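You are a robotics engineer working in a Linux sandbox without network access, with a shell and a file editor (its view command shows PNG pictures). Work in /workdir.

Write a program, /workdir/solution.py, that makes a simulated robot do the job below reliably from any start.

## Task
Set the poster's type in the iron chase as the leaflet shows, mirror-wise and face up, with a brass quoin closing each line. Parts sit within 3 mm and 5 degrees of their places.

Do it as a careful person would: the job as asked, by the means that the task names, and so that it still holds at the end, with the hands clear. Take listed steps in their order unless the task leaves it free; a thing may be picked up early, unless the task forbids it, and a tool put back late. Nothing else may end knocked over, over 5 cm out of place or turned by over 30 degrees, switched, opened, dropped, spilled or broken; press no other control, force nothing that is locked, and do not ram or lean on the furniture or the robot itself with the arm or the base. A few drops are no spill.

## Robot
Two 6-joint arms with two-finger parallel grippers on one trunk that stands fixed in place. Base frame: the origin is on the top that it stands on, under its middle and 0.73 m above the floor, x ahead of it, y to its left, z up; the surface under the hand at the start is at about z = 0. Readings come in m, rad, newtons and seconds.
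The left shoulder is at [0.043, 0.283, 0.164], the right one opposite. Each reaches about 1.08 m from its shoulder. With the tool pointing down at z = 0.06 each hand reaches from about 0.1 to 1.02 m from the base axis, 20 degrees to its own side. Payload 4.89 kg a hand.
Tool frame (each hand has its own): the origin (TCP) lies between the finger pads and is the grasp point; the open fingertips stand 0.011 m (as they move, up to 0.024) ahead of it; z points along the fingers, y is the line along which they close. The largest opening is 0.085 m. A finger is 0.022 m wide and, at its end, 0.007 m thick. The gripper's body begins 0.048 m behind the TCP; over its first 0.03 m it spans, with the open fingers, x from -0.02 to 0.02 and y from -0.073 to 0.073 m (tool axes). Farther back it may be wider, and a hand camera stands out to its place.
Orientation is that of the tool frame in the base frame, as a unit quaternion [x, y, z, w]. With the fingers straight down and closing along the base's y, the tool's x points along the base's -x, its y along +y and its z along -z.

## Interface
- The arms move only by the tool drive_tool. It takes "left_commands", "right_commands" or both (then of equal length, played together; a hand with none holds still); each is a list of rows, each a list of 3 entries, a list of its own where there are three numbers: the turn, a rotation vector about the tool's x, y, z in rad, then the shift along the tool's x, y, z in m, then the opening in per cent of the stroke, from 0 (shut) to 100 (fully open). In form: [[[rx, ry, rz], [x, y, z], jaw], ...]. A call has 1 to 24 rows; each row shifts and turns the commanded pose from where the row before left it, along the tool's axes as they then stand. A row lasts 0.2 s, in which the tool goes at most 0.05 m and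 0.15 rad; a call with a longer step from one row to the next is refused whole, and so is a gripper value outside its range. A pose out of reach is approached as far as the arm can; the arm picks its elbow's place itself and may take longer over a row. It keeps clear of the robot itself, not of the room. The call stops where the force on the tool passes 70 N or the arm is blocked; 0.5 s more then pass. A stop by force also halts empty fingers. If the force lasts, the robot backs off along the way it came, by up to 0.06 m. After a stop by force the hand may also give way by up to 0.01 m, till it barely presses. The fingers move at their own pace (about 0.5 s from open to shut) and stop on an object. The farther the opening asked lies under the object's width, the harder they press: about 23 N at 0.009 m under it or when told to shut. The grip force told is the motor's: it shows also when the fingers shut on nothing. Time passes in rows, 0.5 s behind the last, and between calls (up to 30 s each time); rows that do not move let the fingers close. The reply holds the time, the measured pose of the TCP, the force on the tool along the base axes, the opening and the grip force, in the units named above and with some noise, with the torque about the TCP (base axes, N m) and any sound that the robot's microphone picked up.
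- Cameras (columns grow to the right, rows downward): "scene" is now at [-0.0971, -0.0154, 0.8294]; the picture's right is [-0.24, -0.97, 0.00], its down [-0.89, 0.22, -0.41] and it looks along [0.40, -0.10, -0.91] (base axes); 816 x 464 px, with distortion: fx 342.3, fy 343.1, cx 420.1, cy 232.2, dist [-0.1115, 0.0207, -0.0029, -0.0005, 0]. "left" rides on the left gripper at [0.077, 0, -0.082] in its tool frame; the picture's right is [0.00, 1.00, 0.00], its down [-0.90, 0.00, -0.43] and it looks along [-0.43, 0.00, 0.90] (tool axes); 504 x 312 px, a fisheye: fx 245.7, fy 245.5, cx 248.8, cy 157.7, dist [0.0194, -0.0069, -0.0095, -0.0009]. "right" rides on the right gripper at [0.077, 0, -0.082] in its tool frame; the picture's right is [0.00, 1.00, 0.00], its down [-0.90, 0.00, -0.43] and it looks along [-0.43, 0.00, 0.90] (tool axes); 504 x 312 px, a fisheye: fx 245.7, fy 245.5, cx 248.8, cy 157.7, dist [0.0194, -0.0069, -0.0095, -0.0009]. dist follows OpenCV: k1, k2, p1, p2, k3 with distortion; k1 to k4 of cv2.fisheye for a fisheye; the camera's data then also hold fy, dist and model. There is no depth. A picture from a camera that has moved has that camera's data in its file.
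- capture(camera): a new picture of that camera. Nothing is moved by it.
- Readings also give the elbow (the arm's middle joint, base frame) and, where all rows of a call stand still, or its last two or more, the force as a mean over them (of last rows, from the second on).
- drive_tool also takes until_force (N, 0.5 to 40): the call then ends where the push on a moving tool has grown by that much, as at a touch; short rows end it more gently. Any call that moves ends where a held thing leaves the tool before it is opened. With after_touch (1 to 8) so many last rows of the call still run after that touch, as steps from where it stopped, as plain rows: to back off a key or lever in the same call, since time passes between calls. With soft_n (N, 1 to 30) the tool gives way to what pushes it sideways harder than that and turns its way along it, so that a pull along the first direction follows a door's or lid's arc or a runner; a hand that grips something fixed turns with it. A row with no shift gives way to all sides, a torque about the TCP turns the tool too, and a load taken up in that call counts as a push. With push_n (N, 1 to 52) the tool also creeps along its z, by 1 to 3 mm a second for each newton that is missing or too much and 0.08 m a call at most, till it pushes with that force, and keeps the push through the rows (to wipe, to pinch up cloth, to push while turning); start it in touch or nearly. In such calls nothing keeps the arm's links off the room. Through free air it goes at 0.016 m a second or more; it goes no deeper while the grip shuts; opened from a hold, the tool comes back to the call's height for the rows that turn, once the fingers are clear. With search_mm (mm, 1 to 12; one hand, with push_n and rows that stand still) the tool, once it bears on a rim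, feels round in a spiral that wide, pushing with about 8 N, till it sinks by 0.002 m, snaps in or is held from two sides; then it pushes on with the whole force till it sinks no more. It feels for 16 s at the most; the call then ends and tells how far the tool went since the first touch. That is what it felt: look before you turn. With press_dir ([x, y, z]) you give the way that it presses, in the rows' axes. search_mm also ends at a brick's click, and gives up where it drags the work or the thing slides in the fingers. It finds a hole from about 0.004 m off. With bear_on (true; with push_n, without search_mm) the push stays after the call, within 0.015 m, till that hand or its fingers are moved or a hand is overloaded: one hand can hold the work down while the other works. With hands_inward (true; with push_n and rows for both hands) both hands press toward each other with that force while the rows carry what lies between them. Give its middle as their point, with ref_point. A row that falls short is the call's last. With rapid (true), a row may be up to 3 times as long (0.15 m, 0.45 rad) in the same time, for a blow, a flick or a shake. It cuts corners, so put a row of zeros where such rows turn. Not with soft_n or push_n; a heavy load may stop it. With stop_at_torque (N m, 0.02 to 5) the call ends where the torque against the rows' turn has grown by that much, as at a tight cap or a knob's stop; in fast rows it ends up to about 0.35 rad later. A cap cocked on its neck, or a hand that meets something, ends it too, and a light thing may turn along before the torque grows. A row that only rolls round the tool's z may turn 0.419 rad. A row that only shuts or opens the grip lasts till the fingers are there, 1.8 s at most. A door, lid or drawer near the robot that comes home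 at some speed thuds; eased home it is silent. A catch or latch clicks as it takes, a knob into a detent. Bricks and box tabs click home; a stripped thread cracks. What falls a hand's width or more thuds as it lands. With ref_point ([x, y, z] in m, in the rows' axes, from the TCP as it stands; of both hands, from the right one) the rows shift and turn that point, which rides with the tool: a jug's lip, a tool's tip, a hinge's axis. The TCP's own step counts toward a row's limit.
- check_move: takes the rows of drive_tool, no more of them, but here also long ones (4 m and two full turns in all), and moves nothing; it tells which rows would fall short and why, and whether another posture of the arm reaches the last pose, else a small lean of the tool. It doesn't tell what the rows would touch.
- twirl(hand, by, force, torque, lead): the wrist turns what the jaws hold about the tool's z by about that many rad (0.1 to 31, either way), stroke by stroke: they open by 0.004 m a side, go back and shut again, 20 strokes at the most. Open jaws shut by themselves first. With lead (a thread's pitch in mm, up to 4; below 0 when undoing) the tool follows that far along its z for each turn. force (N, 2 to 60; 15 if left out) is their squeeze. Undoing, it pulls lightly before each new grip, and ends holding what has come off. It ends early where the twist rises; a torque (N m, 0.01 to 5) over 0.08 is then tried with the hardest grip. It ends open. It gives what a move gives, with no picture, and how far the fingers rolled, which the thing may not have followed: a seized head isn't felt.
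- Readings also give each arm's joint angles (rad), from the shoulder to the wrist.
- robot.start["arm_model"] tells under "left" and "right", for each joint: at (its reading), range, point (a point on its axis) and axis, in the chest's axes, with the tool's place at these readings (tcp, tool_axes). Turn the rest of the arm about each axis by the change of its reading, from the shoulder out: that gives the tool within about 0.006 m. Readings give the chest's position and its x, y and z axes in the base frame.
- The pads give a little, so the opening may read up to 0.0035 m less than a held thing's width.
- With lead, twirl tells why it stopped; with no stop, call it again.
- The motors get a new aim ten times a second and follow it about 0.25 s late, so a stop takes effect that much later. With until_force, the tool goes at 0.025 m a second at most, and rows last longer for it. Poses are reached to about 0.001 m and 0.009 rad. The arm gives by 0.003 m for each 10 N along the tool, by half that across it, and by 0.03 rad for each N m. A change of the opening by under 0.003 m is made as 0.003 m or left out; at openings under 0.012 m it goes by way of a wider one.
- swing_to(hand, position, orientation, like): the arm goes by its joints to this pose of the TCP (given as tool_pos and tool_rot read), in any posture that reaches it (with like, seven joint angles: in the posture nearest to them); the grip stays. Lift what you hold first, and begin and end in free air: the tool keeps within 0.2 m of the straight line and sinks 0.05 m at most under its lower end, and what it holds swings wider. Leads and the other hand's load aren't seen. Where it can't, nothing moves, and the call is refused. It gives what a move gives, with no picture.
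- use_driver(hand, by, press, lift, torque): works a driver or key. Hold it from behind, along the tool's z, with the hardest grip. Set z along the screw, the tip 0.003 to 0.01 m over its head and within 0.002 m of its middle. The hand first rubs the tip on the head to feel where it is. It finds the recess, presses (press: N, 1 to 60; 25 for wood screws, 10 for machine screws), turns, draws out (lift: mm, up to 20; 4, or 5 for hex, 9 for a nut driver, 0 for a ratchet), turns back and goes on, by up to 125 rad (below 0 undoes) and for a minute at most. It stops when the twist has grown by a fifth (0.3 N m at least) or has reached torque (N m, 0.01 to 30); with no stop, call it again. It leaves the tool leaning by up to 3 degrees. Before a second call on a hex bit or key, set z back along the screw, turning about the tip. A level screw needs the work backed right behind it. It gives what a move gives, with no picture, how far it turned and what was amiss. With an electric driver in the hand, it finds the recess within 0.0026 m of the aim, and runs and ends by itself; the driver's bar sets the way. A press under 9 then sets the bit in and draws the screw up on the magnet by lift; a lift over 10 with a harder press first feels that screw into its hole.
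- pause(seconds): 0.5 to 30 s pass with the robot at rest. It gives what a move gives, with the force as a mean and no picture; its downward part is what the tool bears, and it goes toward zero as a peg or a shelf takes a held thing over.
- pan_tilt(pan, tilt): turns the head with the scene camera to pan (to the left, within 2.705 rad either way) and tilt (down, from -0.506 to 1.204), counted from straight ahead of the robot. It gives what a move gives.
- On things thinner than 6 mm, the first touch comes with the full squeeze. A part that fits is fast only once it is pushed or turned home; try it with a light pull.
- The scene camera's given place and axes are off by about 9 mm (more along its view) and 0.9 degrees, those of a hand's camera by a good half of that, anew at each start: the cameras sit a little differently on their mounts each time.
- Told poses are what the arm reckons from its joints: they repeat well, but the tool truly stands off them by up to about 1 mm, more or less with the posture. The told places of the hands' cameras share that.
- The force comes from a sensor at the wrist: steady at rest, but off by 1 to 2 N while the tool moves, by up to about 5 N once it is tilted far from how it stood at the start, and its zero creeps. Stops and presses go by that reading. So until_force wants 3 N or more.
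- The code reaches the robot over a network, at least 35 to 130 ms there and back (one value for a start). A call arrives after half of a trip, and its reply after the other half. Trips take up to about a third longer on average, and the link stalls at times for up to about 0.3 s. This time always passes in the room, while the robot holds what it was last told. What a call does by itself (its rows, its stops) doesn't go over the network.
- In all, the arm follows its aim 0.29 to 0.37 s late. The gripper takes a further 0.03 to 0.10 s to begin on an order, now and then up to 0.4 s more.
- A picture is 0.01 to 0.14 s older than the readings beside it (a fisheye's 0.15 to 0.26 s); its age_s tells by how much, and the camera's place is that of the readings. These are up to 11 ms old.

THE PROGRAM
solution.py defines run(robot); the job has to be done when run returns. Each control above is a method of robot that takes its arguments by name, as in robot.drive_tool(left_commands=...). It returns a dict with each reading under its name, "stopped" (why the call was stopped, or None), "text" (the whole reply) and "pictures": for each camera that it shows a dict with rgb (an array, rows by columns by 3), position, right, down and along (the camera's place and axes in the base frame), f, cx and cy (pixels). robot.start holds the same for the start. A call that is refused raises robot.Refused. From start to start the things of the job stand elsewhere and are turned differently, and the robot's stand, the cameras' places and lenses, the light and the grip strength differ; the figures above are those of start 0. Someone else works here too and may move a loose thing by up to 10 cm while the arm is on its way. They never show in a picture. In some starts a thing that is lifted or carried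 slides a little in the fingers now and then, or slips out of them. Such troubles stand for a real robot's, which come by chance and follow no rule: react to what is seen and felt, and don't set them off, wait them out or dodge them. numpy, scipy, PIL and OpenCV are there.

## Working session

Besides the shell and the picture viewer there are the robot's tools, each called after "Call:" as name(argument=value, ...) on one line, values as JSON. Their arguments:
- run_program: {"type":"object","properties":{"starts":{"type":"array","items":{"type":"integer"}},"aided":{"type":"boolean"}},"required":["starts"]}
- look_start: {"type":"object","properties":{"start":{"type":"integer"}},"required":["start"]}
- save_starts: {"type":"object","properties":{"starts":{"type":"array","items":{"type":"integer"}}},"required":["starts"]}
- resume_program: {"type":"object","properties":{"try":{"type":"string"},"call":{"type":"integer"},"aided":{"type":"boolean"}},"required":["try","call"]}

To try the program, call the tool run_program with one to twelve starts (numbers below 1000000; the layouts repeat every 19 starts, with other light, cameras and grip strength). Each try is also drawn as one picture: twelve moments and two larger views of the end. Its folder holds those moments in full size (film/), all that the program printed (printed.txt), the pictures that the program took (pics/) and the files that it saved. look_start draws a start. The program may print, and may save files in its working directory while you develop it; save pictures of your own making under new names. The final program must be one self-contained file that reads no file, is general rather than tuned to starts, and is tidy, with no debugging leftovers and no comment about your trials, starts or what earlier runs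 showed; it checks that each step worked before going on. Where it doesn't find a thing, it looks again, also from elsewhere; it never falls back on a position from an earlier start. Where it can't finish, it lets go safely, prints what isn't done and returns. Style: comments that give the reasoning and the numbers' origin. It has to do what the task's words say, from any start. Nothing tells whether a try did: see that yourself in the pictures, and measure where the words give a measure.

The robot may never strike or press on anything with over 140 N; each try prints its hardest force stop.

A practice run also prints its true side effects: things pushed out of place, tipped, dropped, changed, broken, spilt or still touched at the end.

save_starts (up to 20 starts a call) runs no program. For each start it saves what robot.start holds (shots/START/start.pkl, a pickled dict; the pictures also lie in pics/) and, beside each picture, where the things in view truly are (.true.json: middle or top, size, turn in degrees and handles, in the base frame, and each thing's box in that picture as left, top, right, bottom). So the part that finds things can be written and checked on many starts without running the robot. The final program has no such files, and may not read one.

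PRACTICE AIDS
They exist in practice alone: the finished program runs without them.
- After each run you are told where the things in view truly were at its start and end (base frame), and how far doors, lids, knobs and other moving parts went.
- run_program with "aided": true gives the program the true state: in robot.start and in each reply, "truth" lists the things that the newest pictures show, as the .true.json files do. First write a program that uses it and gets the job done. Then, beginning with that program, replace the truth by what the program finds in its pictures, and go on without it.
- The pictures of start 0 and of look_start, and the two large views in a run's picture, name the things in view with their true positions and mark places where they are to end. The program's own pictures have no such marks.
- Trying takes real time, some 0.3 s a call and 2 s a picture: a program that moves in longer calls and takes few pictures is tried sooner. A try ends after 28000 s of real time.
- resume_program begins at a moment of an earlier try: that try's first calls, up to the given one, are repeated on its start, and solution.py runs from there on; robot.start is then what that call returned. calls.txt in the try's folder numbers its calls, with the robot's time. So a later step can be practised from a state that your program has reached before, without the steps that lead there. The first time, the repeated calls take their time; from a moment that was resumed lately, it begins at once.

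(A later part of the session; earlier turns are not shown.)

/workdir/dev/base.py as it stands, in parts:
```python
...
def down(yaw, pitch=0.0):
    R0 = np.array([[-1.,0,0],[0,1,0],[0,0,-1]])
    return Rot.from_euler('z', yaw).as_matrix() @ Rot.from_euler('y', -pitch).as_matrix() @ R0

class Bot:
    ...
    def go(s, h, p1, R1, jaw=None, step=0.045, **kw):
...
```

Call:
run_program(starts=[0])

```text
start 0: the program ran to its end; ended at 19 s after 22 calls; force stops 0; side effects: none; picture: runs/003_start0/film.png
truly, at the start (base frame, m): iron chase middle [0.357, -0.016, 0.009], turned -91.0 degrees; letter r type block middle [0.168, -0.246, 0.012], turned 27.0 degrees; letter o type block middle [0.199, -0.149, 0.012], turned -146.0 degrees; letter d type block middle [0.487, -0.346, 0.012], turned 54.0 degrees; letter a type block middle [0.331, -0.412, 0.012], turned 59.0 degrees; blank space block middle [0.196, 0.337, 0.01], turned -155.0 degrees; letter d type block middle [0.341, -0.203, 0.012], turned -88.0 degrees; letter e type block middle [0.467, -0.053, 0.012], turned -15.0 degrees; brass quoin middle [0.426, 0.215, 0.01], turned 121.0 degrees; letter l type block middle [0.222, 0.18, 0.012], turned -69.0 degrees; letter e type block middle [0.329, 0.292, 0.012], turned 128.0 degrees; letter i type block middle [0.55, 0.235, 0.012], turned 103.0 degrees; letter t type block middle [0.215, 0.084, 0.012], turned -31.0 degrees; letter u type block middle [0.198, 0.01, 0.012], turned 12.0 degrees; letter r type block middle [0.111, 0.227, 0.012], turned -93.0 degrees; letter a type block middle [0.314, 0.182, 0.012], turned 35.0 degrees
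truly, at the end (base frame, m): iron chase middle [0.357, -0.016, 0.009], turned -91.0 degrees; letter r type block middle [0.168, -0.246, 0.012], turned 27.0 degrees; letter o type block middle [0.199, -0.149, 0.012], turned -146.0 degrees; letter d type block middle [0.487, -0.346, 0.012], turned 54.0 degrees; letter a type block middle [0.331, -0.412, 0.012], turned 59.0 degrees; blank space block middle [0.196, 0.337, 0.01], turned -155.0 degrees; letter d type block middle [0.341, -0.203, 0.012], turned -88.0 degrees; letter e type block middle [0.467, -0.053, 0.012], turned -15.0 degrees; brass quoin middle [0.426, 0.215, 0.01], turned 121.0 degrees; letter l type block middle [0.222, 0.18, 0.012], turned -69.0 degrees; letter e type block middle [0.329, 0.292, 0.012], turned 128.0 degrees; letter i type block middle [0.55, 0.235, 0.012], turned 103.0 degrees; letter t type block middle [0.215, 0.084, 0.012], turned -31.0 degrees; letter u type block middle [0.198, 0.01, 0.012], turned 12.0 degrees; letter r type block middle [0.111, 0.227, 0.012], turned -93.0 degrees; letter a type block middle [0.314, 0.182, 0.012], turned 35.0 degrees
ght_wrist_force', 'right_ft_torque', 'right_grip_width', 'right_finger_force', 'right_joint angles', 'right_elbow', 'chest position', 'chest axes', 'head pan, tilt', 'pictures', 'arm_model'])
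go left [0.4  0.1  0.28] err [-0.8  0.3 -0.5] [ 0.0024 -0.003   0.0068] None t 1.5 []
t: 1.5
left_tool_pos: [0.3992, 0.1003, 0.2795]
left_tool_rot: [-0.003, 0.969, 0.002, 0.249]
left_wrist_force: [1.9, -1.4, 0.9]
left_ft_torque: [0.15, 0.31, 0.06]
left_grip_width: 0.0853
left_finger_force: 0.1
left_joint angles: [0.614, -0.225, 0.0, 2.128, 2.323, 1.857, 0.559]
left_elbow: [-0.022, 0.4691, 0.578]
right_tool_pos: [0.5382, -0.2799, 0.2938]
right_tool_rot: [0.0, 1.0, 0.0, 0.0]
right_wrist_force: [-0.1, 0.0, -0.1]
right_ft_torque: [-0.01, -0.01, 0.0]
right_grip_width: 0.0853
right_finger_force: 0.1
right_joint angles: [0.012, -0.019, 0.0, 1.726, 1.705, 1.571, 0.012]
right_elbow: [0.0521, -0.413, 0.5888]
left joints allow a turn about the tool's z of: [3.491, -2.443]
chest position: [0.0, 0.0001, 0.1639]
chest axes: [[1.0, 0.0001, 0.0], [-0.0001, 1.0, 0.0], [0.0, 0.0, 1.0]]
head pan, tilt: [-0.239, 1.15]
dict_keys(['stopped', 'text', 't', 'left_tool_pos', 'left_tool_rot', 'left_wrist_force', 'left_ft_torque', 'left_grip_width', 'left_finger_force', 'left_joint angles', 'left_elbow', 'right_tool_pos', 'right_tool_rot', 'right_wrist_force', 'right_ft_torque', 'right_grip_width', 'right_finger_force', 'right_joint angles', 'right_elbow', "left joints allow a turn about the tool's z of", 'chest position', 'chest axes', 'head pan, tilt', 'pictures'])
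taken
dict_keys(['stopped', 'text', 'taken', 'pictures'])
go left [0.5  0.08 0.2 ] err [ 0.6 -1.1  0.3] [-0.0047  0.0052 -0.0055] None t 2.8 []
go right [ 0.45 -0.5   0.3 ] err [-0.6  0.3 -0.5] [ 0.004 -0.002  0.   ] None t 4.6 []
go left [ 0.5  -0.06  0.2 ] err [-0.3 -0.8 -0.3] [ 0.0044  0.0033 -0.0008] None t 6.1 []
go left [ 0.52 -0.2   0.2 ] err [0.1 1.1 0.2] [-0.0025 -0.0011  0.0014] None t 8.4 []
go left [ 0.5  -0.15  0.12] err [ 0.  -0.6  0. ] [ 0.0044 -0.0011 -0.0008] None t 10.6 []
go left [0.5  0.02 0.12] err [ 0.1 -0.5 -0.5] [-0.0038  0.0014 -0.0011] None t 12.2 []
go left [ 0.38  -0.016  0.15 ] err [-0.1  0.7  0.1] [ 0.    -0.004  0.   ] None t 13.7 []
go left [ 0.38  -0.016  0.1  ] err [ 0.1 -0.1 -0.5] [ 0.0017  0.003  -0.0023] None t 15.0 []
go left [ 0.357 -0.016  0.06 ] err [0.  0.2 0.3] [-0.004  0.    -0.002] None t 16.2 []
go left [ 0.357 -0.016  0.06 ] err [ 0.3 -0.2  0.4] [ 0.0028 -0.      0.0071] None t 19.4 []
```

```bash
cd /workdir; ls runs/003_start0 runs/003_start0/*; cat runs/003_start0/calls.txt | cut -c1-200
```

```text
runs/003_start0/calls.txt
runs/003_start0/film.png
runs/003_start0/printed.txt
runs/003_start0/solution.py

runs/003_start0:
calls.txt
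film
film.png
pics
printed.txt
solution.py

runs/003_start0/film:
00_0s.png
01_0s.png
02_6s.png
03_6s.png
04_12s.png
05_12s.png
06_19s.png
07_19s.png
08_19s.png
09_19s.png
10_19s.png
11_19s.png

runs/003_start0/pics:
000_left.json
000_left.png
000_right.json
000_right.png
000_scene.json
000_scene.png
002_left.json
002_left.png
004_left.json
004_left.png
008_left.json
008_left.png
010_left.json
010_left.png
012_left.json
012_left.png
015_left.json
015_left.png
017_left.json
017_left.png
019_left.json
019_left.png
021_left.json
021_left.png
024_left.json
024_left.png
025_scene.json
025_scene.png
1 1.5 s drive_tool
2 1.5 s capture
3 2.8 s drive_tool
4 2.8 s capture
5 4.6 s drive_tool
6 6.1 s drive_tool
7 6.1 s capture
8 8.4 s drive_tool
9 8.5 s capture
10 10.6 s drive_tool
11 10.6 s capture
12 12.2 s drive_tool
13 12.2 s capture
14 13.7 s drive_tool
15 13.7 s capture
16 15.0 s drive_tool
17 15.0 s capture
18 16.2 s drive_tool
19 16.3 s capture
20 19.4 s drive_tool
21 19.4 s capture
22 19.4 s capture
```

```bash
cd /workdir; cat > dev/mont.py <<'EOF'
import sys, cv2, numpy as np
out=sys.argv[1]; cols=int(sys.argv[2]); sc=float(sys.argv[3]); fs=sys.argv[4:]
ims=[cv2.resize(cv2.imread(f),None,fx=sc,fy=sc,interpolation=cv2.INTER_CUBIC if sc>1 else cv2.INTER_AREA) for f in fs]
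h=max(i.shape[0] for i in ims); w=max(i.shape[1] for i in ims)
rows=(len(ims)+cols-1)//cols
M=np.zeros((rows*h,cols*w,3),np.uint8)
for k,(i,f) in enumerate(zip(ims,fs)):
    cv2.putText(i,f.split('/')[-1][:-4],(4,14),0,0.45,(0,255,255),1)
    M[k//cols*h:k//cols*h+i.shape[0],k%cols*w:k%cols*w+i.shape[1]]=i
cv2.imwrite(out,M)
EOF
P=runs/003_start0/pics; python3 dev/mont.py v/a.png 2 1.8 $P/00{4,8}_left.png $P/01{0,2}_left.png;  python3 dev/mont.py v/b.png 2 1.8 $P/01{7,9}_left.png $P/02{1,4}_left.png
```

```text
(no output)
```

View /workdir/v/a.png

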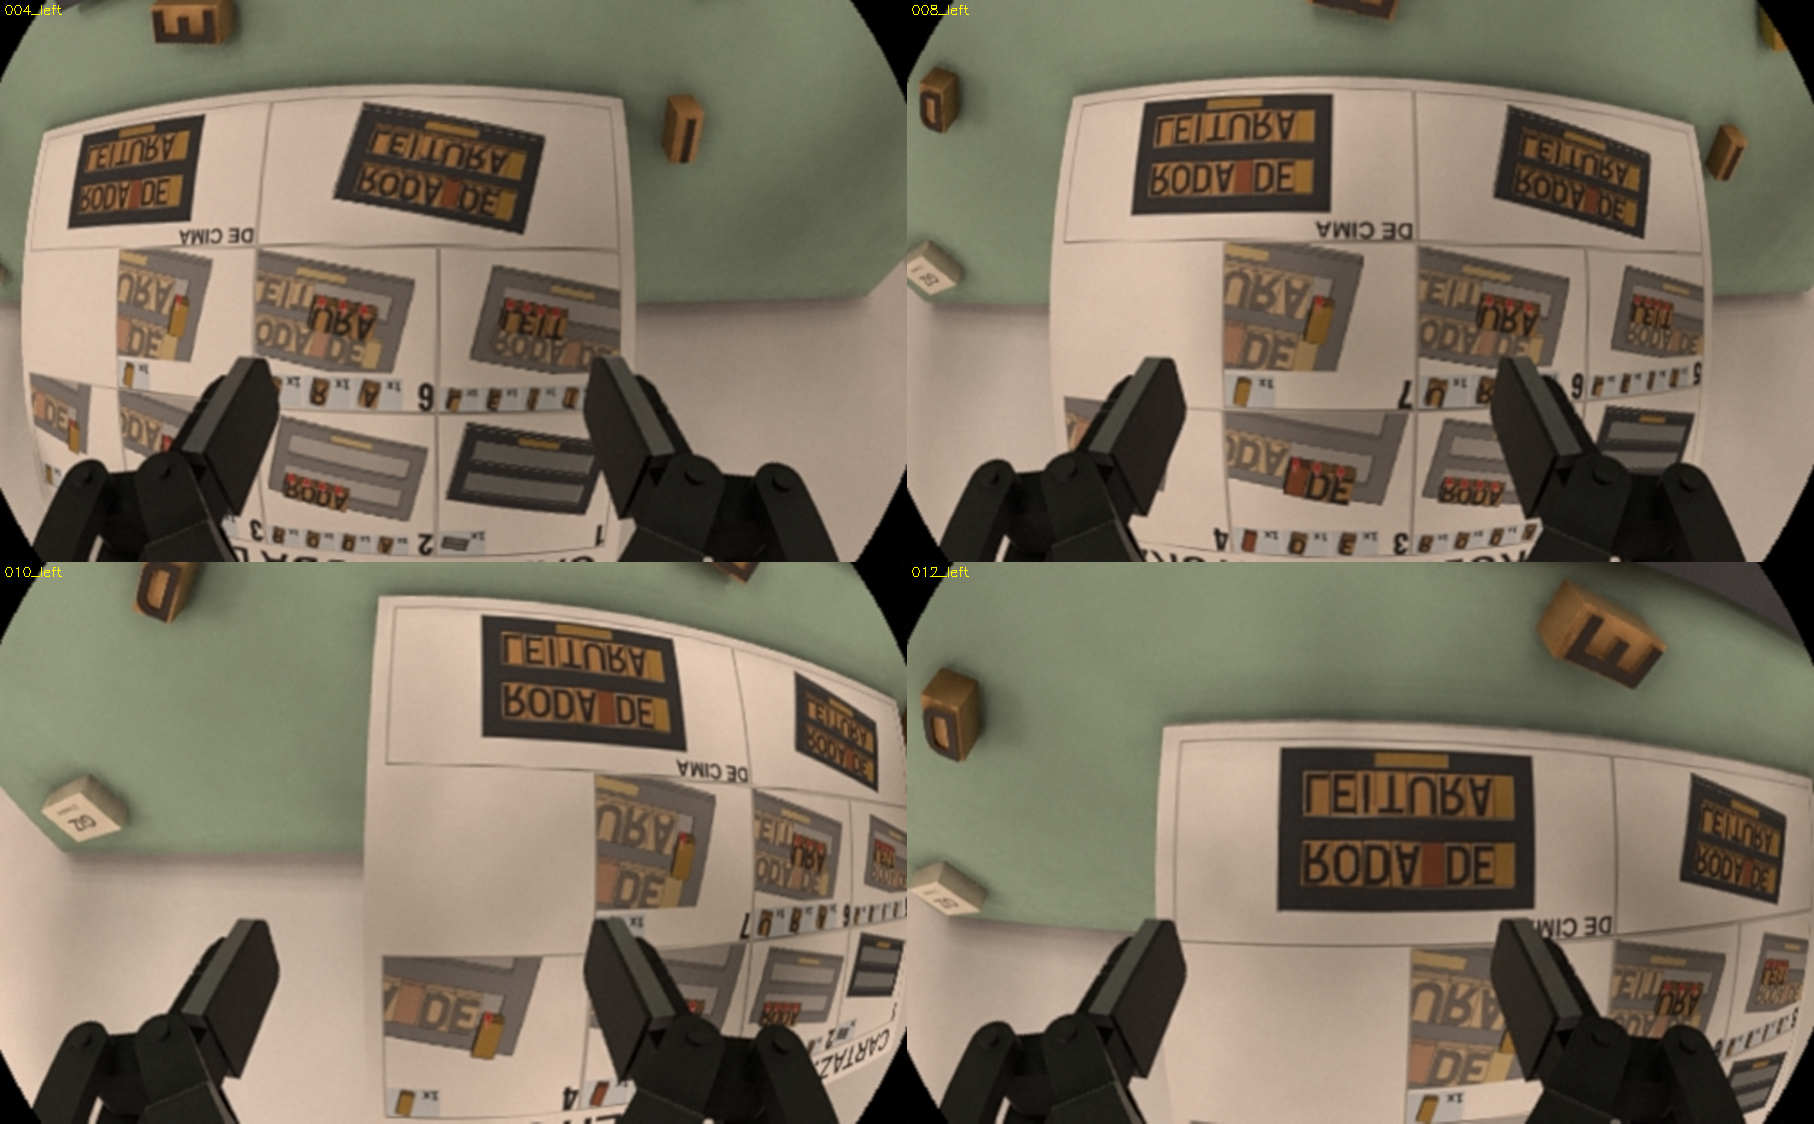

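View /workdir/v/b.png

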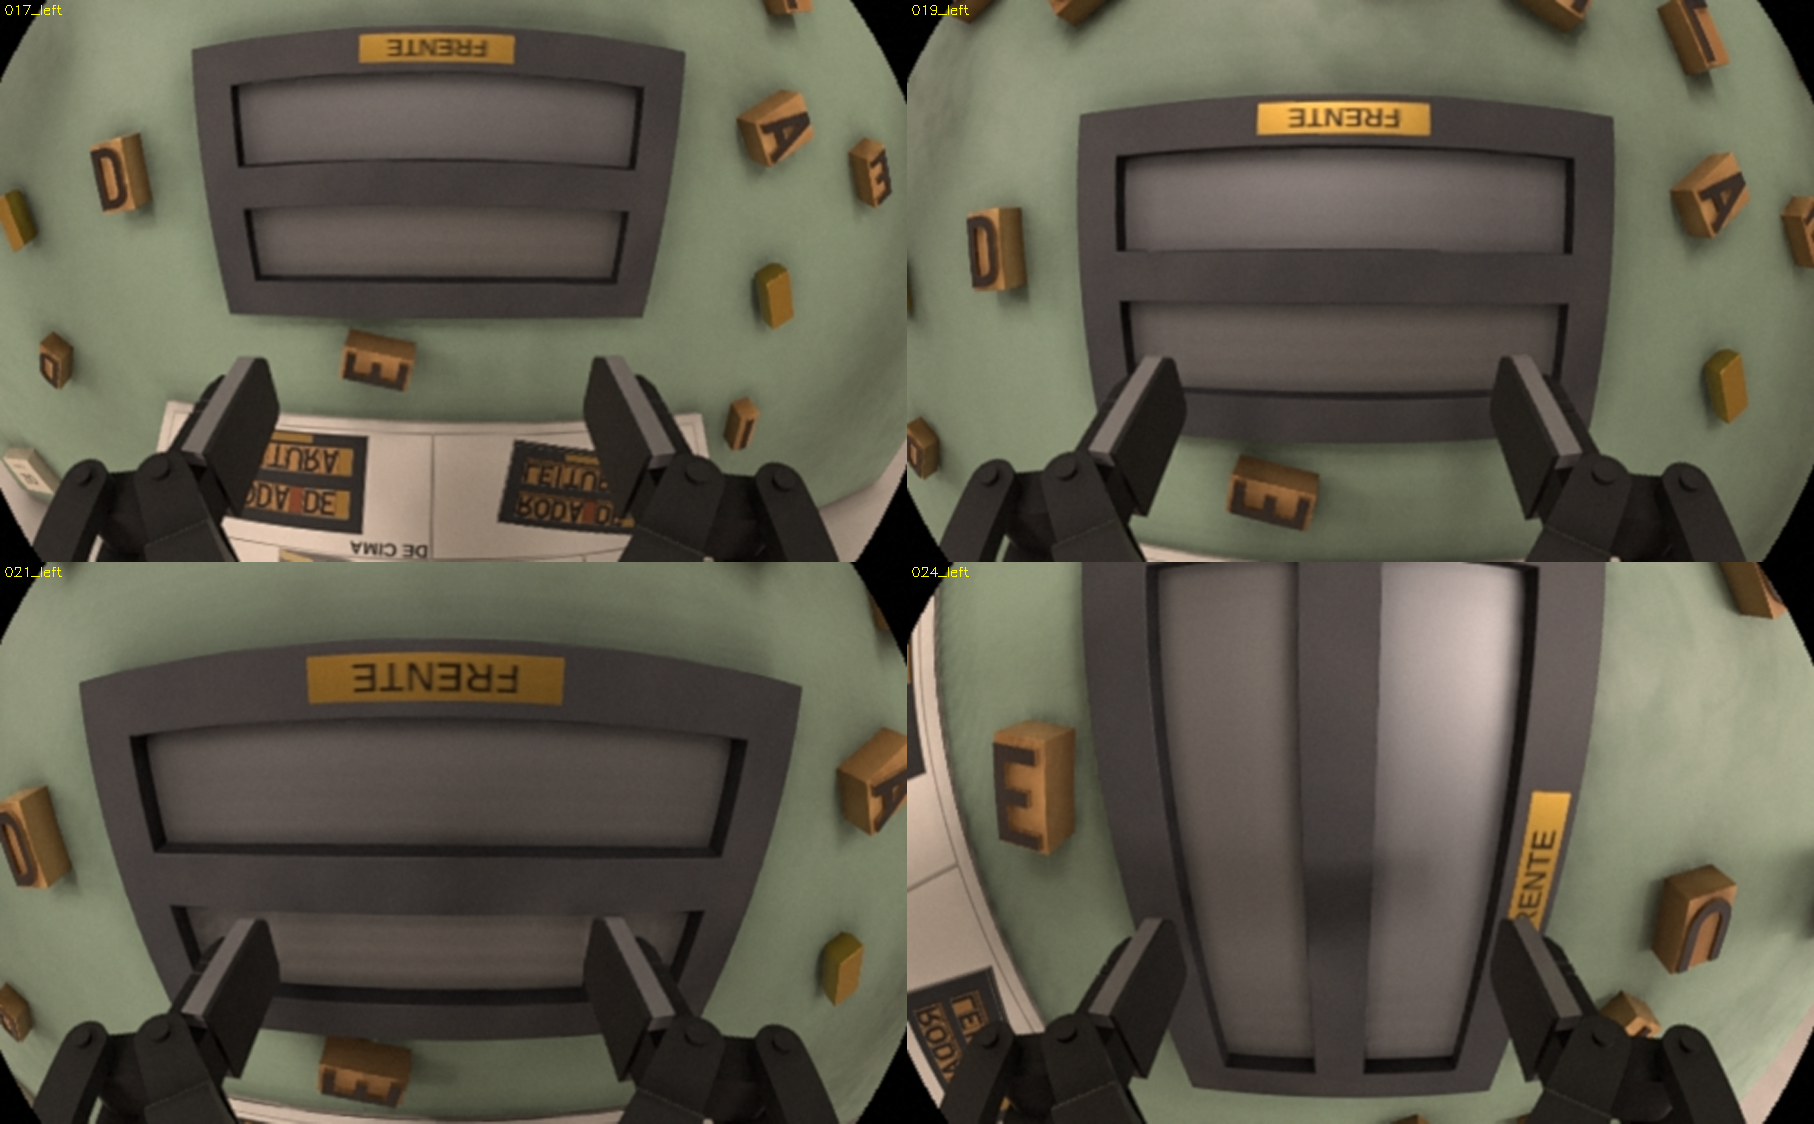

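```bash
cd /workdir; for i in $(seq 0 18); do cp shots/$i/pics/000_left.png /tmp/L$i.png; cp shots/$i/pics/000_right.png /tmp/R$i.png; done; python3 dev/mont.py v/a.png 4 0.9 $(for i in $(seq 0 9); do echo /tmp/L$i.png /tmp/R$i.png; done); python3 -c "
import pickle, numpy as np
from scipy.spatial.transform import Rotation as Rot
for i in range(19):
    d=pickle.load(open(f'shots/{i}/start.pkl','rb'))
    s=''
    for h in ('left','right'):
        p=d['pictures'][h]; R=Rot.from_quat(d[h+'_tool_rot']).as_matrix()
        s+=f\" {p['f']} {p['cx']} {p['cy']} {np.round(R.T@(p['position']-d[h+'_tool_pos']),4)} {np.round(R.T@p['along'],3)} {np.round(d[h+'_tool_pos'],2)}\"
    print(i,s,d['pictures']['left']['dist'], d['chest position'], d['arm_model']['left']['point'][0])
"
```

```text
0  245.7 248.8 157.7 [ 0.077  -0.0002 -0.0803] [-0.43  -0.     0.903] [0.51 0.23 0.28] 245.7 248.8 157.7 [ 0.0773  0.0004 -0.0809] [-0.43   0.001  0.903] [ 0.54 -0.28  0.29] [ 0.0194 -0.0069 -0.0095 -0.0009] [0.0, 0.0001, 0.1639] [0.06, 0.42, 0.0]
1  245.7 248.8 157.7 [ 0.0784  0.     -0.0803] [-0.431  0.     0.902] [0.48 0.53 0.28] 245.7 248.8 157.7 [ 0.0769  0.0003 -0.0812] [-0.431 -0.001  0.902] [ 0.56 -0.02  0.26] [ 0.0194 -0.0069 -0.0095 -0.0009] [0.0001, 0.0, 0.164] [0.06, 0.42, 0.0]
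2  245.7 248.8 157.7 [ 0.0769 -0.0001 -0.0807] [-0.431 -0.001  0.902] [0.61 0.27 0.29] 245.7 248.8 157.7 [ 0.0769  0.0004 -0.0811] [-0.431 -0.001  0.902] [ 0.69 -0.34  0.24] [ 0.0194 -0.0069 -0.0095 -0.0009] [0.0001, -0.0002, 0.164] [0.06, 0.42, 0.0]
3  245.7 248.8 157.7 [ 0.0765  0.0002 -0.0806] [-0.431  0.001  0.902] [0.54 0.16 0.28] 245.7 248.8 157.7 [ 0.0767 -0.0003 -0.0809] [-0.432  0.001  0.902] [ 0.52 -0.22  0.28] [ 0.0194 -0.0069 -0.0095 -0.0009] [0.0, -0.0001, 0.1639] [0.06, 0.42, 0.0]
4  245.7 248.8 157.7 [ 0.0769 -0.0003 -0.0805] [-0.431 -0.001  0.902] [ 0.47 -0.02  0.29] 245.7 248.8 157.7 [ 0.0771  0.     -0.0809] [-0.431 -0.002  0.902] [ 0.54 -0.47  0.31] [ 0.0194 -0.0069 -0.0095 -0.0009] [0.0001, -0.0002, 0.1639] [0.06, 0.42, 0.0]
5  245.7 248.8 157.7 [ 0.077   0.     -0.0806] [-0.43  -0.     0.903] [0.55 0.1  0.34] 245.7 248.8 157.7 [ 0.077   0.0004 -0.0807] [-0.429 -0.     0.903] [ 0.6  -0.44  0.34] [ 0.0194 -0.0069 -0.0095 -0.0009] [0.0001, -0.0001, 0.1641] [0.06, 0.42, 0.0]
6  245.7 248.8 157.7 [ 0.0768 -0.0002 -0.0804] [-0.43   0.002  0.903] [0.59 0.13 0.25] 245.7 248.8 157.7 [ 0.0764  0.0007 -0.081 ] [-0.43   0.001  0.903] [ 0.56 -0.28  0.33] [ 0.0194 -0.0069 -0.0095 -0.0009] [-0.0001, 0.0001, 0.164] [0.06, 0.42, 0.0]
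7  245.7 248.8 157.7 [ 0.0769  0.0001 -0.0809] [-0.431 -0.002  0.902] [0.63 0.34 0.27] 245.7 248.8 157.7 [ 0.0772  0.0001 -0.081 ] [-0.43  -0.002  0.903] [ 0.53 -0.19  0.33] [ 0.0194 -0.0069 -0.0095 -0.0009] [0.0001, -0.0002, 0.164] [0.06, 0.42, 0.0]
8  245.7 248.8 157.7 [ 0.0769  0.0001 -0.0802] [-0.431 -0.001  0.902] [0.55 0.1  0.31] 245.7 248.8 157.7 [ 0.0772 -0.0001 -0.0808] [-0.431 -0.001  0.902] [ 0.56 -0.28  0.31] [ 0.0194 -0.0069 -0.0095 -0.0009] [-0.0001, -0.0002, 0.1639] [0.06, 0.42, 0.0]
9  245.7 248.8 157.7 [ 0.077   0.0002 -0.081 ] [-0.432  0.     0.902] [0.57 0.27 0.31] 245.7 248.8 157.7 [ 0.077   0.     -0.0809] [-0.432  0.     0.902] [ 0.5  -0.25  0.34] [ 0.0194 -0.0069 -0.0095 -0.0009] [0.0001, -0.0001, 0.164] [0.06, 0.42, 0.0]
10  245.7 248.8 157.7 [ 0.0768 -0.     -0.0809] [-0.43   0.001  0.903] [0.57 0.29 0.34] 245.7 248.8 157.7 [ 0.077  -0.0003 -0.081 ] [-0.43  -0.     0.903] [ 0.59 -0.28  0.28] [ 0.0194 -0.0069 -0.0095 -0.0009] [-0.0, -0.0, 0.1641] [0.06, 0.42, 0.0]
11  245.7 248.8 157.7 [ 0.0771 -0.0001 -0.0809] [-0.43   0.     0.903] [0.56 0.05 0.34] 245.7 248.8 157.7 [ 0.077   0.0008 -0.0811] [-0.43   0.     0.903] [ 0.59 -0.48  0.25] [ 0.0194 -0.0069 -0.0095 -0.0009] [-0.0, -0.0, 0.1641] [0.06, 0.42, 0.0]
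12  245.7 248.8 157.7 [ 0.0765  0.     -0.0796] [-0.431  0.     0.902] [0.52 0.21 0.33] 245.7 248.8 157.7 [ 0.0769 -0.0002 -0.0806] [-0.432 -0.001  0.902] [ 0.52 -0.2   0.28] [ 0.0194 -0.0069 -0.0095 -0.0009] [0.0002, 0.0002, 0.1642] [0.06, 0.42, 0.0]
13  245.7 248.8 157.7 [ 0.0767 -0.0001 -0.0806] [-0.432  0.001  0.902] [0.52 0.22 0.32] 245.7 248.8 157.7 [ 0.0771 -0.0003 -0.0811] [-0.432  0.     0.902] [ 0.53 -0.17  0.28] [ 0.0194 -0.0069 -0.0095 -0.0009] [-0.0001, -0.0, 0.164] [0.06, 0.42, 0.0]
14  245.7 248.8 157.7 [ 0.077  -0.0002 -0.0809] [-0.43  -0.     0.903] [0.6  0.28 0.35] 245.7 248.8 157.7 [ 0.0769  0.0003 -0.0813] [-0.43  -0.001  0.903] [ 0.55 -0.12  0.29] [ 0.0194 -0.0069 -0.0095 -0.0009] [-0.0001, -0.0001, 0.1642] [0.06, 0.42, 0.0]
15  245.7 248.8 157.7 [ 0.0771 -0.     -0.0806] [-0.43  -0.001  0.903] [0.56 0.04 0.25] 245.7 248.8 157.7 [ 0.077  -0.0003 -0.0813] [-0.43  -0.001  0.903] [ 0.5  -0.45  0.26] [ 0.0194 -0.0069 -0.0095 -0.0009] [-0.0001, 0.0, 0.1639] [0.06, 0.42, 0.0]
16  245.7 248.8 157.7 [ 0.0767  0.0001 -0.0808] [-0.431 -0.     0.902] [0.46 0.39 0.3 ] 245.7 248.8 157.7 [ 0.0767 -0.0006 -0.081 ] [-0.431  0.     0.902] [ 0.56 -0.05  0.25] [ 0.0194 -0.0069 -0.0095 -0.0009] [0.0001, -0.0, 0.1639] [0.06, 0.42, 0.0]
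17  245.7 248.8 157.7 [ 0.0768  0.     -0.0805] [-0.429 -0.     0.903] [0.55 0.11 0.25] 245.7 248.8 157.7 [ 0.0775  0.0001 -0.0806] [-0.43   0.001  0.903] [ 0.6  -0.46  0.32] [ 0.0194 -0.0069 -0.0095 -0.0009] [0.0001, 0.0002, 0.164] [0.06, 0.42, 0.0]
18  245.7 248.8 157.7 [ 0.0771 -0.0002 -0.0808] [-0.43  -0.001  0.903] [0.49 0.36 0.28] 245.7 248.8 157.7 [ 0.0765  0.0004 -0.0811] [-0.429 -0.001  0.903] [ 0.55 -0.1   0.27] [ 0.0194 -0.0069 -0.0095 -0.0009] [-0.0001, 0.0001, 0.1641] [0.06, 0.42, 0.0]
```

View /workdir/v/a.png

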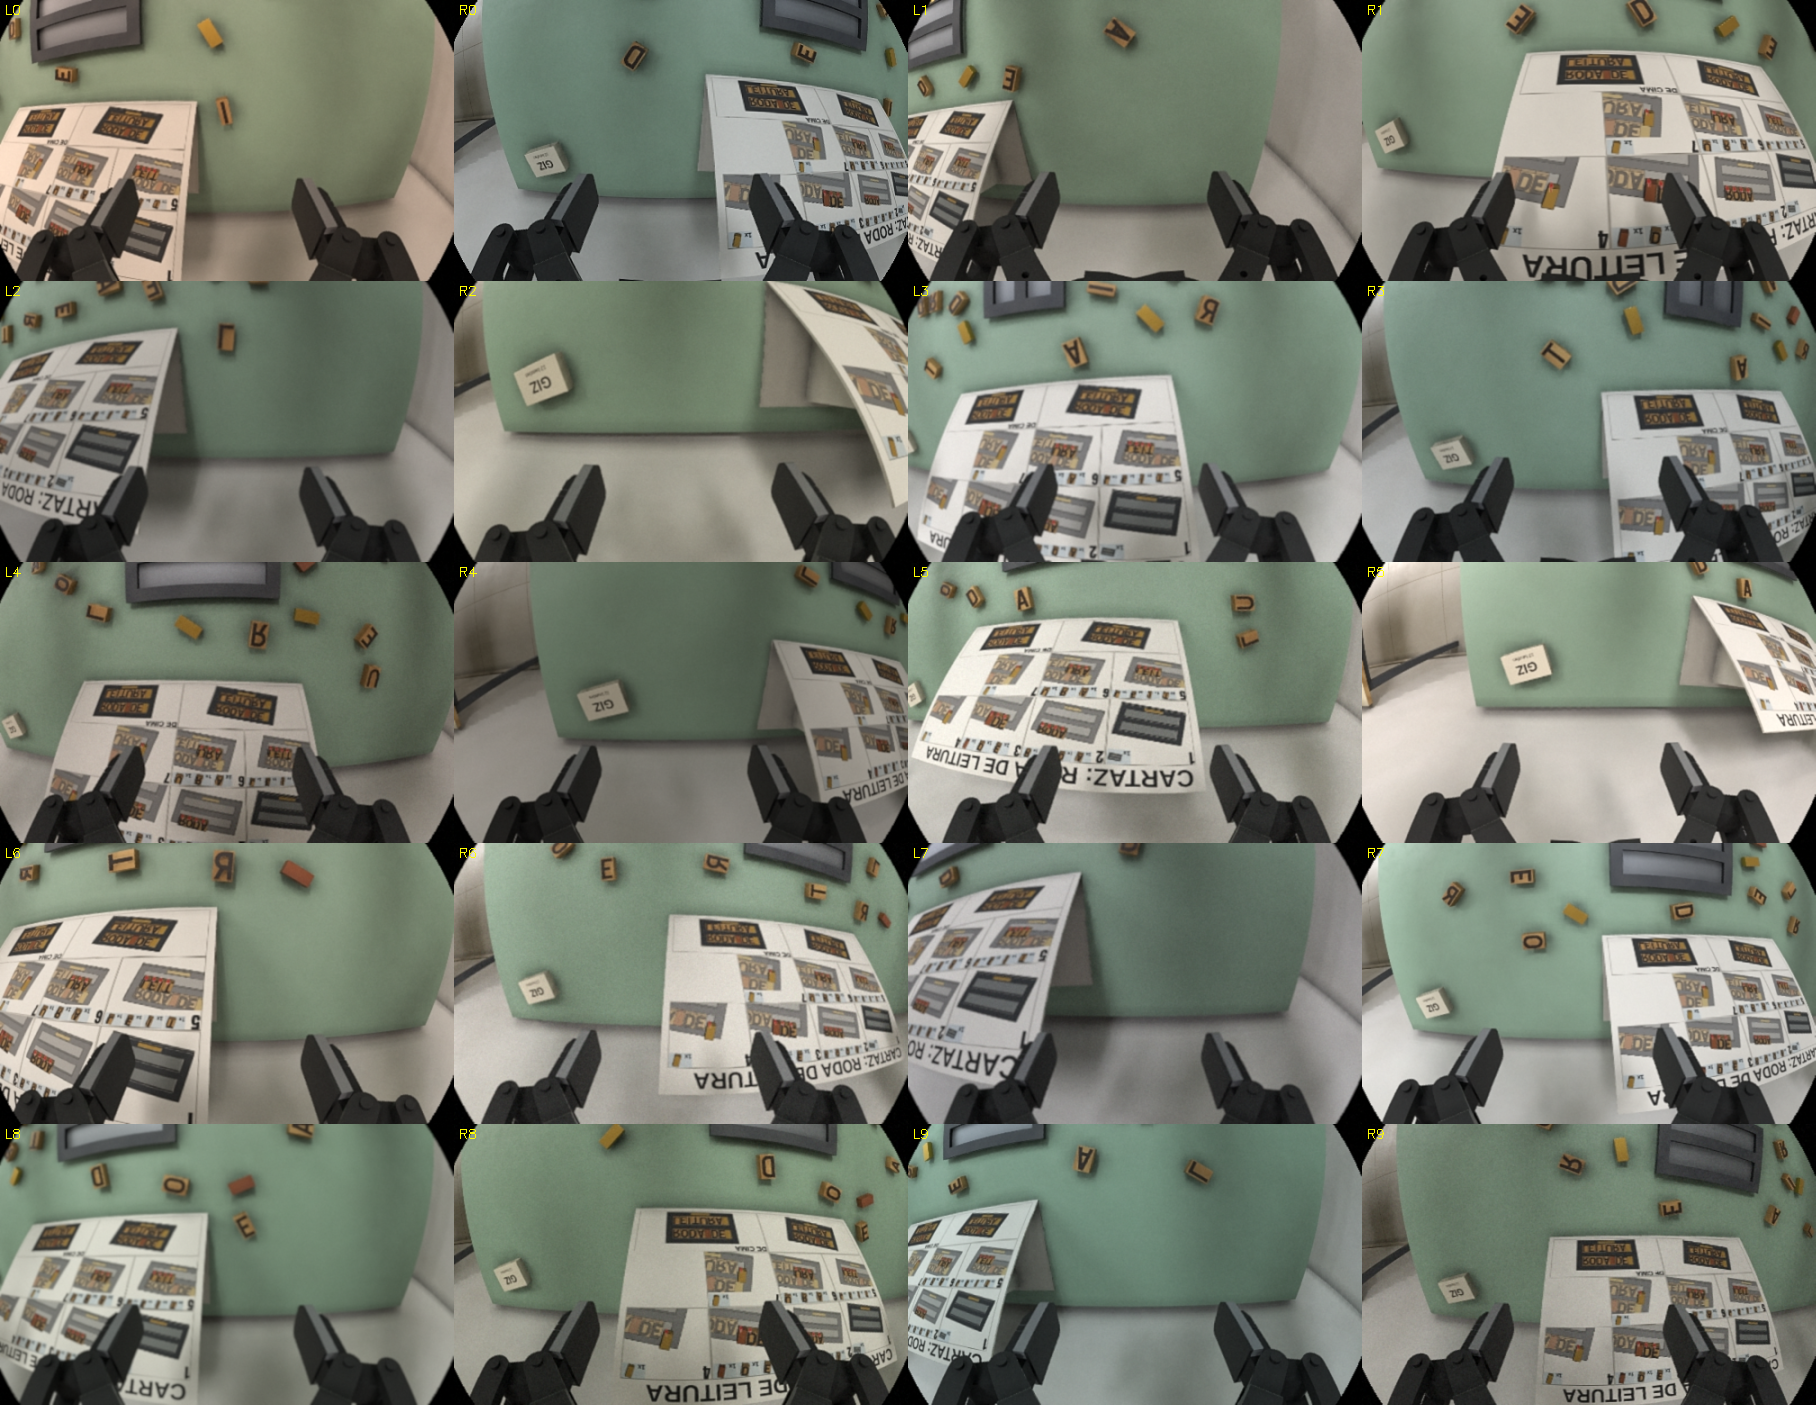

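```bash
cd /workdir; cat >> dev/base.py <<'EOF'

CAM=np.array([0.077,0,-0.081]); ALONG=np.array([-0.43,0,0.903])
def lookpose(target, dist, yaw, pitch, up=0.0):
    R=down(yaw,pitch)
    a=Rot.from_rotvec([0,up,0]).apply(ALONG)
    return np.array(target)-R@a*dist-R@CAM, R
LOG=[]
def shot(b,h,tag):
    b.last=b.r.pause(seconds=0.5)
    pic=b.r.capture(camera=h)['pictures'][h]
    LOG.append(dict(tag=tag,hand=h,pic=pic,read={k:v for k,v in b.last.items() if k not in('pictures','text')}))
def save():
    pickle.dump(LOG,open('log.pkl','wb'))
EOF
cat dev/base.py > solution.py; cat >> solution.py <<'EOF'
def run(robot):
    b=Bot(robot)
    T=robot.start['truth']; print(T if not isinstance(T,dict) else T.keys())
    import itertools
    things={}
    def walk(t):
        if isinstance(t,dict):
            if 'name' in t: things[(t['name'],tuple(t['centre']))]=t
            else:
                for v in t.values(): walk(v)
        elif isinstance(t,list):
            for v in t: walk(v)
    walk(T)
    things=list(things.values())
    ch=[t for t in things if 'chase' in t['name']][0]
    c=np.array(ch['centre']); c[2]=0.018
    park={'left':[0.45,0.55,0.3],'right':[0.45,-0.5,0.3]}
    for h in ('left','right'): b.go(h,park[h],down(0))
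    for h in ('right','left'):
        sg=1 if h=='right' else -1
        for yaw,pitch,d,up in [(0,-0.44,0.26,0.1),(0,-0.44,0.19,0.15),(0,0,0.2,0.2),(0,0,0.26,0.),(0.7*sg,-0.2,0.22,0.1),(1.57*sg,-0.44,0.26,0.1),(1.57*sg,0,0.22,0.1),(2.2*sg,0,0.24,0.1),(0.7*sg,0,0.25,0.1),(-0.7*sg,0,0.22,0.1),(-1.57*sg,0,0.22,0.1),(-1.57*sg,-0.3,0.25,0.1),(0,0,0.25,0.1)]:
            p,R=lookpose(c,d,yaw,pitch,up)
            b.go(h,p,R); shot(b,h,'chase')
        for t in things:
            if 'chase' in t['name']: continue
            x,y,_=t['centre']
            if (y>0.07)!=(h=='left') or x<0.12: continue
            for pitch,d in ((-0.44,0.15),(0,0.16)):
                p,R=lookpose([x,y,0.023],d,0.0 if x>0.25 else sg*1.2,pitch,0.0)
                b.go(h,p,R); shot(b,h,t)
        b.go(h,[0.4,-0.2*sg,0.25],down(0))
        b.go(h,park[h],down(0))
    save()
EOF
```

```text
(no output)
```

Call:
run_program(starts=[1], aided=true)

```text
start 1: the program ran to its end; ended at 171 s after 162 calls; force stops 0; side effects: none; picture: runs/004_start1/film.png
truly, at the start (base frame, m): iron chase middle [0.309, 0.083, 0.009], turned -92.0 degrees; letter r type block middle [0.025, -0.195, 0.012], turned -83.0 degrees; letter o type block middle [0.233, -0.209, 0.012], turned 79.0 degrees; letter d type block middle [0.345, -0.137, 0.012], turned 107.0 degrees; letter a type block middle [0.223, -0.081, 0.012], turned -16.0 degrees; blank space block middle [0.244, 0.411, 0.01], turned -42.0 degrees; letter d type block middle [0.436, 0.059, 0.012], turned -56.0 degrees; letter e type block middle [0.447, -0.119, 0.012], turned 49.0 degrees; brass quoin middle [0.233, 0.347, 0.01], turned -25.0 degrees; letter l type block middle [0.212, 0.251, 0.012],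 turned -143.0 degrees; letter e type block middle [0.453, 0.315, 0.012], turned 70.0 degrees; letter i type block middle [0.146, 0.249, 0.012], turned 126.0 degrees; letter t type block middle [0.098, 0.081, 0.012], turned -111.0 degrees; letter u type block middle [0.29, 0.518, 0.012], turned 103.0 degrees; letter r type block middle [0.152, 0.145, 0.012], turned -173.0 degrees; letter a type block middle [0.391, 0.507, 0.012], turned -38.0 degrees
truly, at the end (base frame, m): iron chase middle [0.309, 0.083, 0.009], turned -92.0 degrees; letter r type block middle [0.025, -0.195, 0.012], turned -83.0 degrees; letter o type block middle [0.233, -0.209, 0.012], turned 79.0 degrees; letter d type block middle [0.345, -0.137, 0.012], turned 107.0 degrees; letter a type block middle [0.223, -0.081, 0.012], turned -16.0 degrees; blank space block middle [0.244, 0.411, 0.01], turned -42.0 degrees; letter d type block middle [0.436, 0.059, 0.012], turned -56.0 degrees; letter e type block middle [0.447, -0.119, 0.012], turned 49.0 degrees; brass quoin middle [0.233, 0.347, 0.01], turned -25.0 degrees; letter l type block middle [0.212, 0.251, 0.012], turned -143.0 degrees; letter e type block middle [0.453, 0.315, 0.012], turned 70.0 degrees; letter i type block middle [0.146, 0.249, 0.012], turned 126.0 degrees; letter t type block middle [0.098, 0.081, 0.012], turned -111.0 degrees; letter u type block middle [0.29, 0.518, 0.012], turned 103.0 degrees; letter r type block middle [0.152, 0.145, 0.012], turned -173.0 degrees; letter a type block middle [0.391, 0.507, 0.012], turned -38.0 degrees
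2 0.0652 0.1411] err [ 0.5 -0.1  0.6] [-0.0004  0.0008 -0.0019] None t 93.3 []
go left [0.309  0.023  0.1708] err [ 0.1 -0.3 -0.2] [-0.0039 -0.0025 -0.0028] None t 96.5 []
go left [0.309  0.0803 0.1441] err [-0.9 -0.1 -0.3] [ 0.0028  0.     -0.0008] None t 99.1 []
go left [0.3114 0.0863 0.1629] err [-0.2  0.8 -0.3] [-0.0027  0.0009  0.0054] None t 101.9 []
go left [0.3033 0.0878 0.1724] err [-0.1 -0.2  0.3] [-0.0031  0.0032  0.0021] None t 105.9 []
go left [0.3111 0.0847 0.1441] err [ 0.6 -0.3  0.1] [ 0.0033 -0.0031  0.0004] None t 109.9 []
go left [0.309  0.0857 0.1441] err [-0.1  0.3  0.3] [ 0.0028 -0.      0.0036] None t 113.2 []
go left [0.309  0.1215 0.1677] err [-0.4 -0.1 -0.1] [-0.001   0.      0.0008] None t 115.6 []
go left [0.3016 0.083  0.1724] err [-0.2 -0.2  0.6] [ 0.002  0.006 -0.004] None t 119.8 []
go left [0.2565 0.3788 0.0669] err [ 0.2 -0.6 -1.1] [-0.0043 -0.0029  0.0033] None t 123.6 []
go left [0.247  0.4034 0.0865] err [ 3.5 -6.9 -6. ] [ 0.1154  0.0447 -0.0004] None t 126.2 []
go left [0.2455 0.3148 0.0669] err [-0.1 -0.6  0.2] [ 0.0046 -0.0037  0.0012] None t 128.6 []
go left [0.236  0.3394 0.0865] err [ 2.2 -4.4 -3.4] [ 0.0702  0.0247 -0.0021] None t 131.2 []
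go left [0.2245 0.2188 0.0669] err [-0.5  0.2 -0.6] [ 0.0033 -0.0041 -0.0044] None t 133.8 []
go left [0.215  0.2434 0.0865] err [-0.1 -0.4  0. ] [-0.0044  0.0006  0.0018] None t 136.4 []
go left [0.4875 0.315  0.0669] err [-0.  -0.7  0.3] [ 0.0022 -0.0044 -0.0087] None t 140.2 []
go left [0.4612 0.315  0.0865] err [ 0.3 -0.5  0.7] [-0.002  0.002  0.008] None t 142.9 []
go left [0.1585 0.2168 0.0669] err [-0.2  1.5 -0.1] [ 0.004  -0.0022 -0.0058] None t 146.7 []
go left [0.149  0.2414 0.0865] err [-0.3 -0.7 -0.3] [ 0.005  -0.0034 -0.001 ] None t 149.4 []
go left [0.3245 0.518  0.0669] err [-171.6 -270.5   19.2] [-0.258  -0.3816 -1.1536] None t 151.5 []
go left [0.2982 0.518  0.0865] err [-145.3 -270.5   -0.3] [ 0.      0.0085 -1.1749] None t 153.5 []
go left [0.1645 0.1128 0.0669] err [ 0.6  0.2 -0.8] [ 0.006  -0.0023  0.0031] None t 156.1 []
go left [0.155  0.1374 0.0865] err [-0.2 -0.8 -0.8] [-0.0027  0.0067 -0.0054] None t 158.7 []
go left [0.4255 0.507  0.0669] err [-1.8  1.6  0.1] [-0.0061 -0.0044  0.0096] None t 162.7 []
go left [0.3992 0.507  0.0865] err [0.8 0.1 0.4] [ 0.004  0.002 -0.008] None t 165.3 []
go left [0.4  0.2  0.25] err [0.3 0.9 0.9] [ 0.006 -0.002  0.002] None t 168.8 []
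go left [0.45 0.55 0.3 ] err [-0.9  0.7 -3.3] [-0.01   0.004  0.002] None t 171.4 []
```

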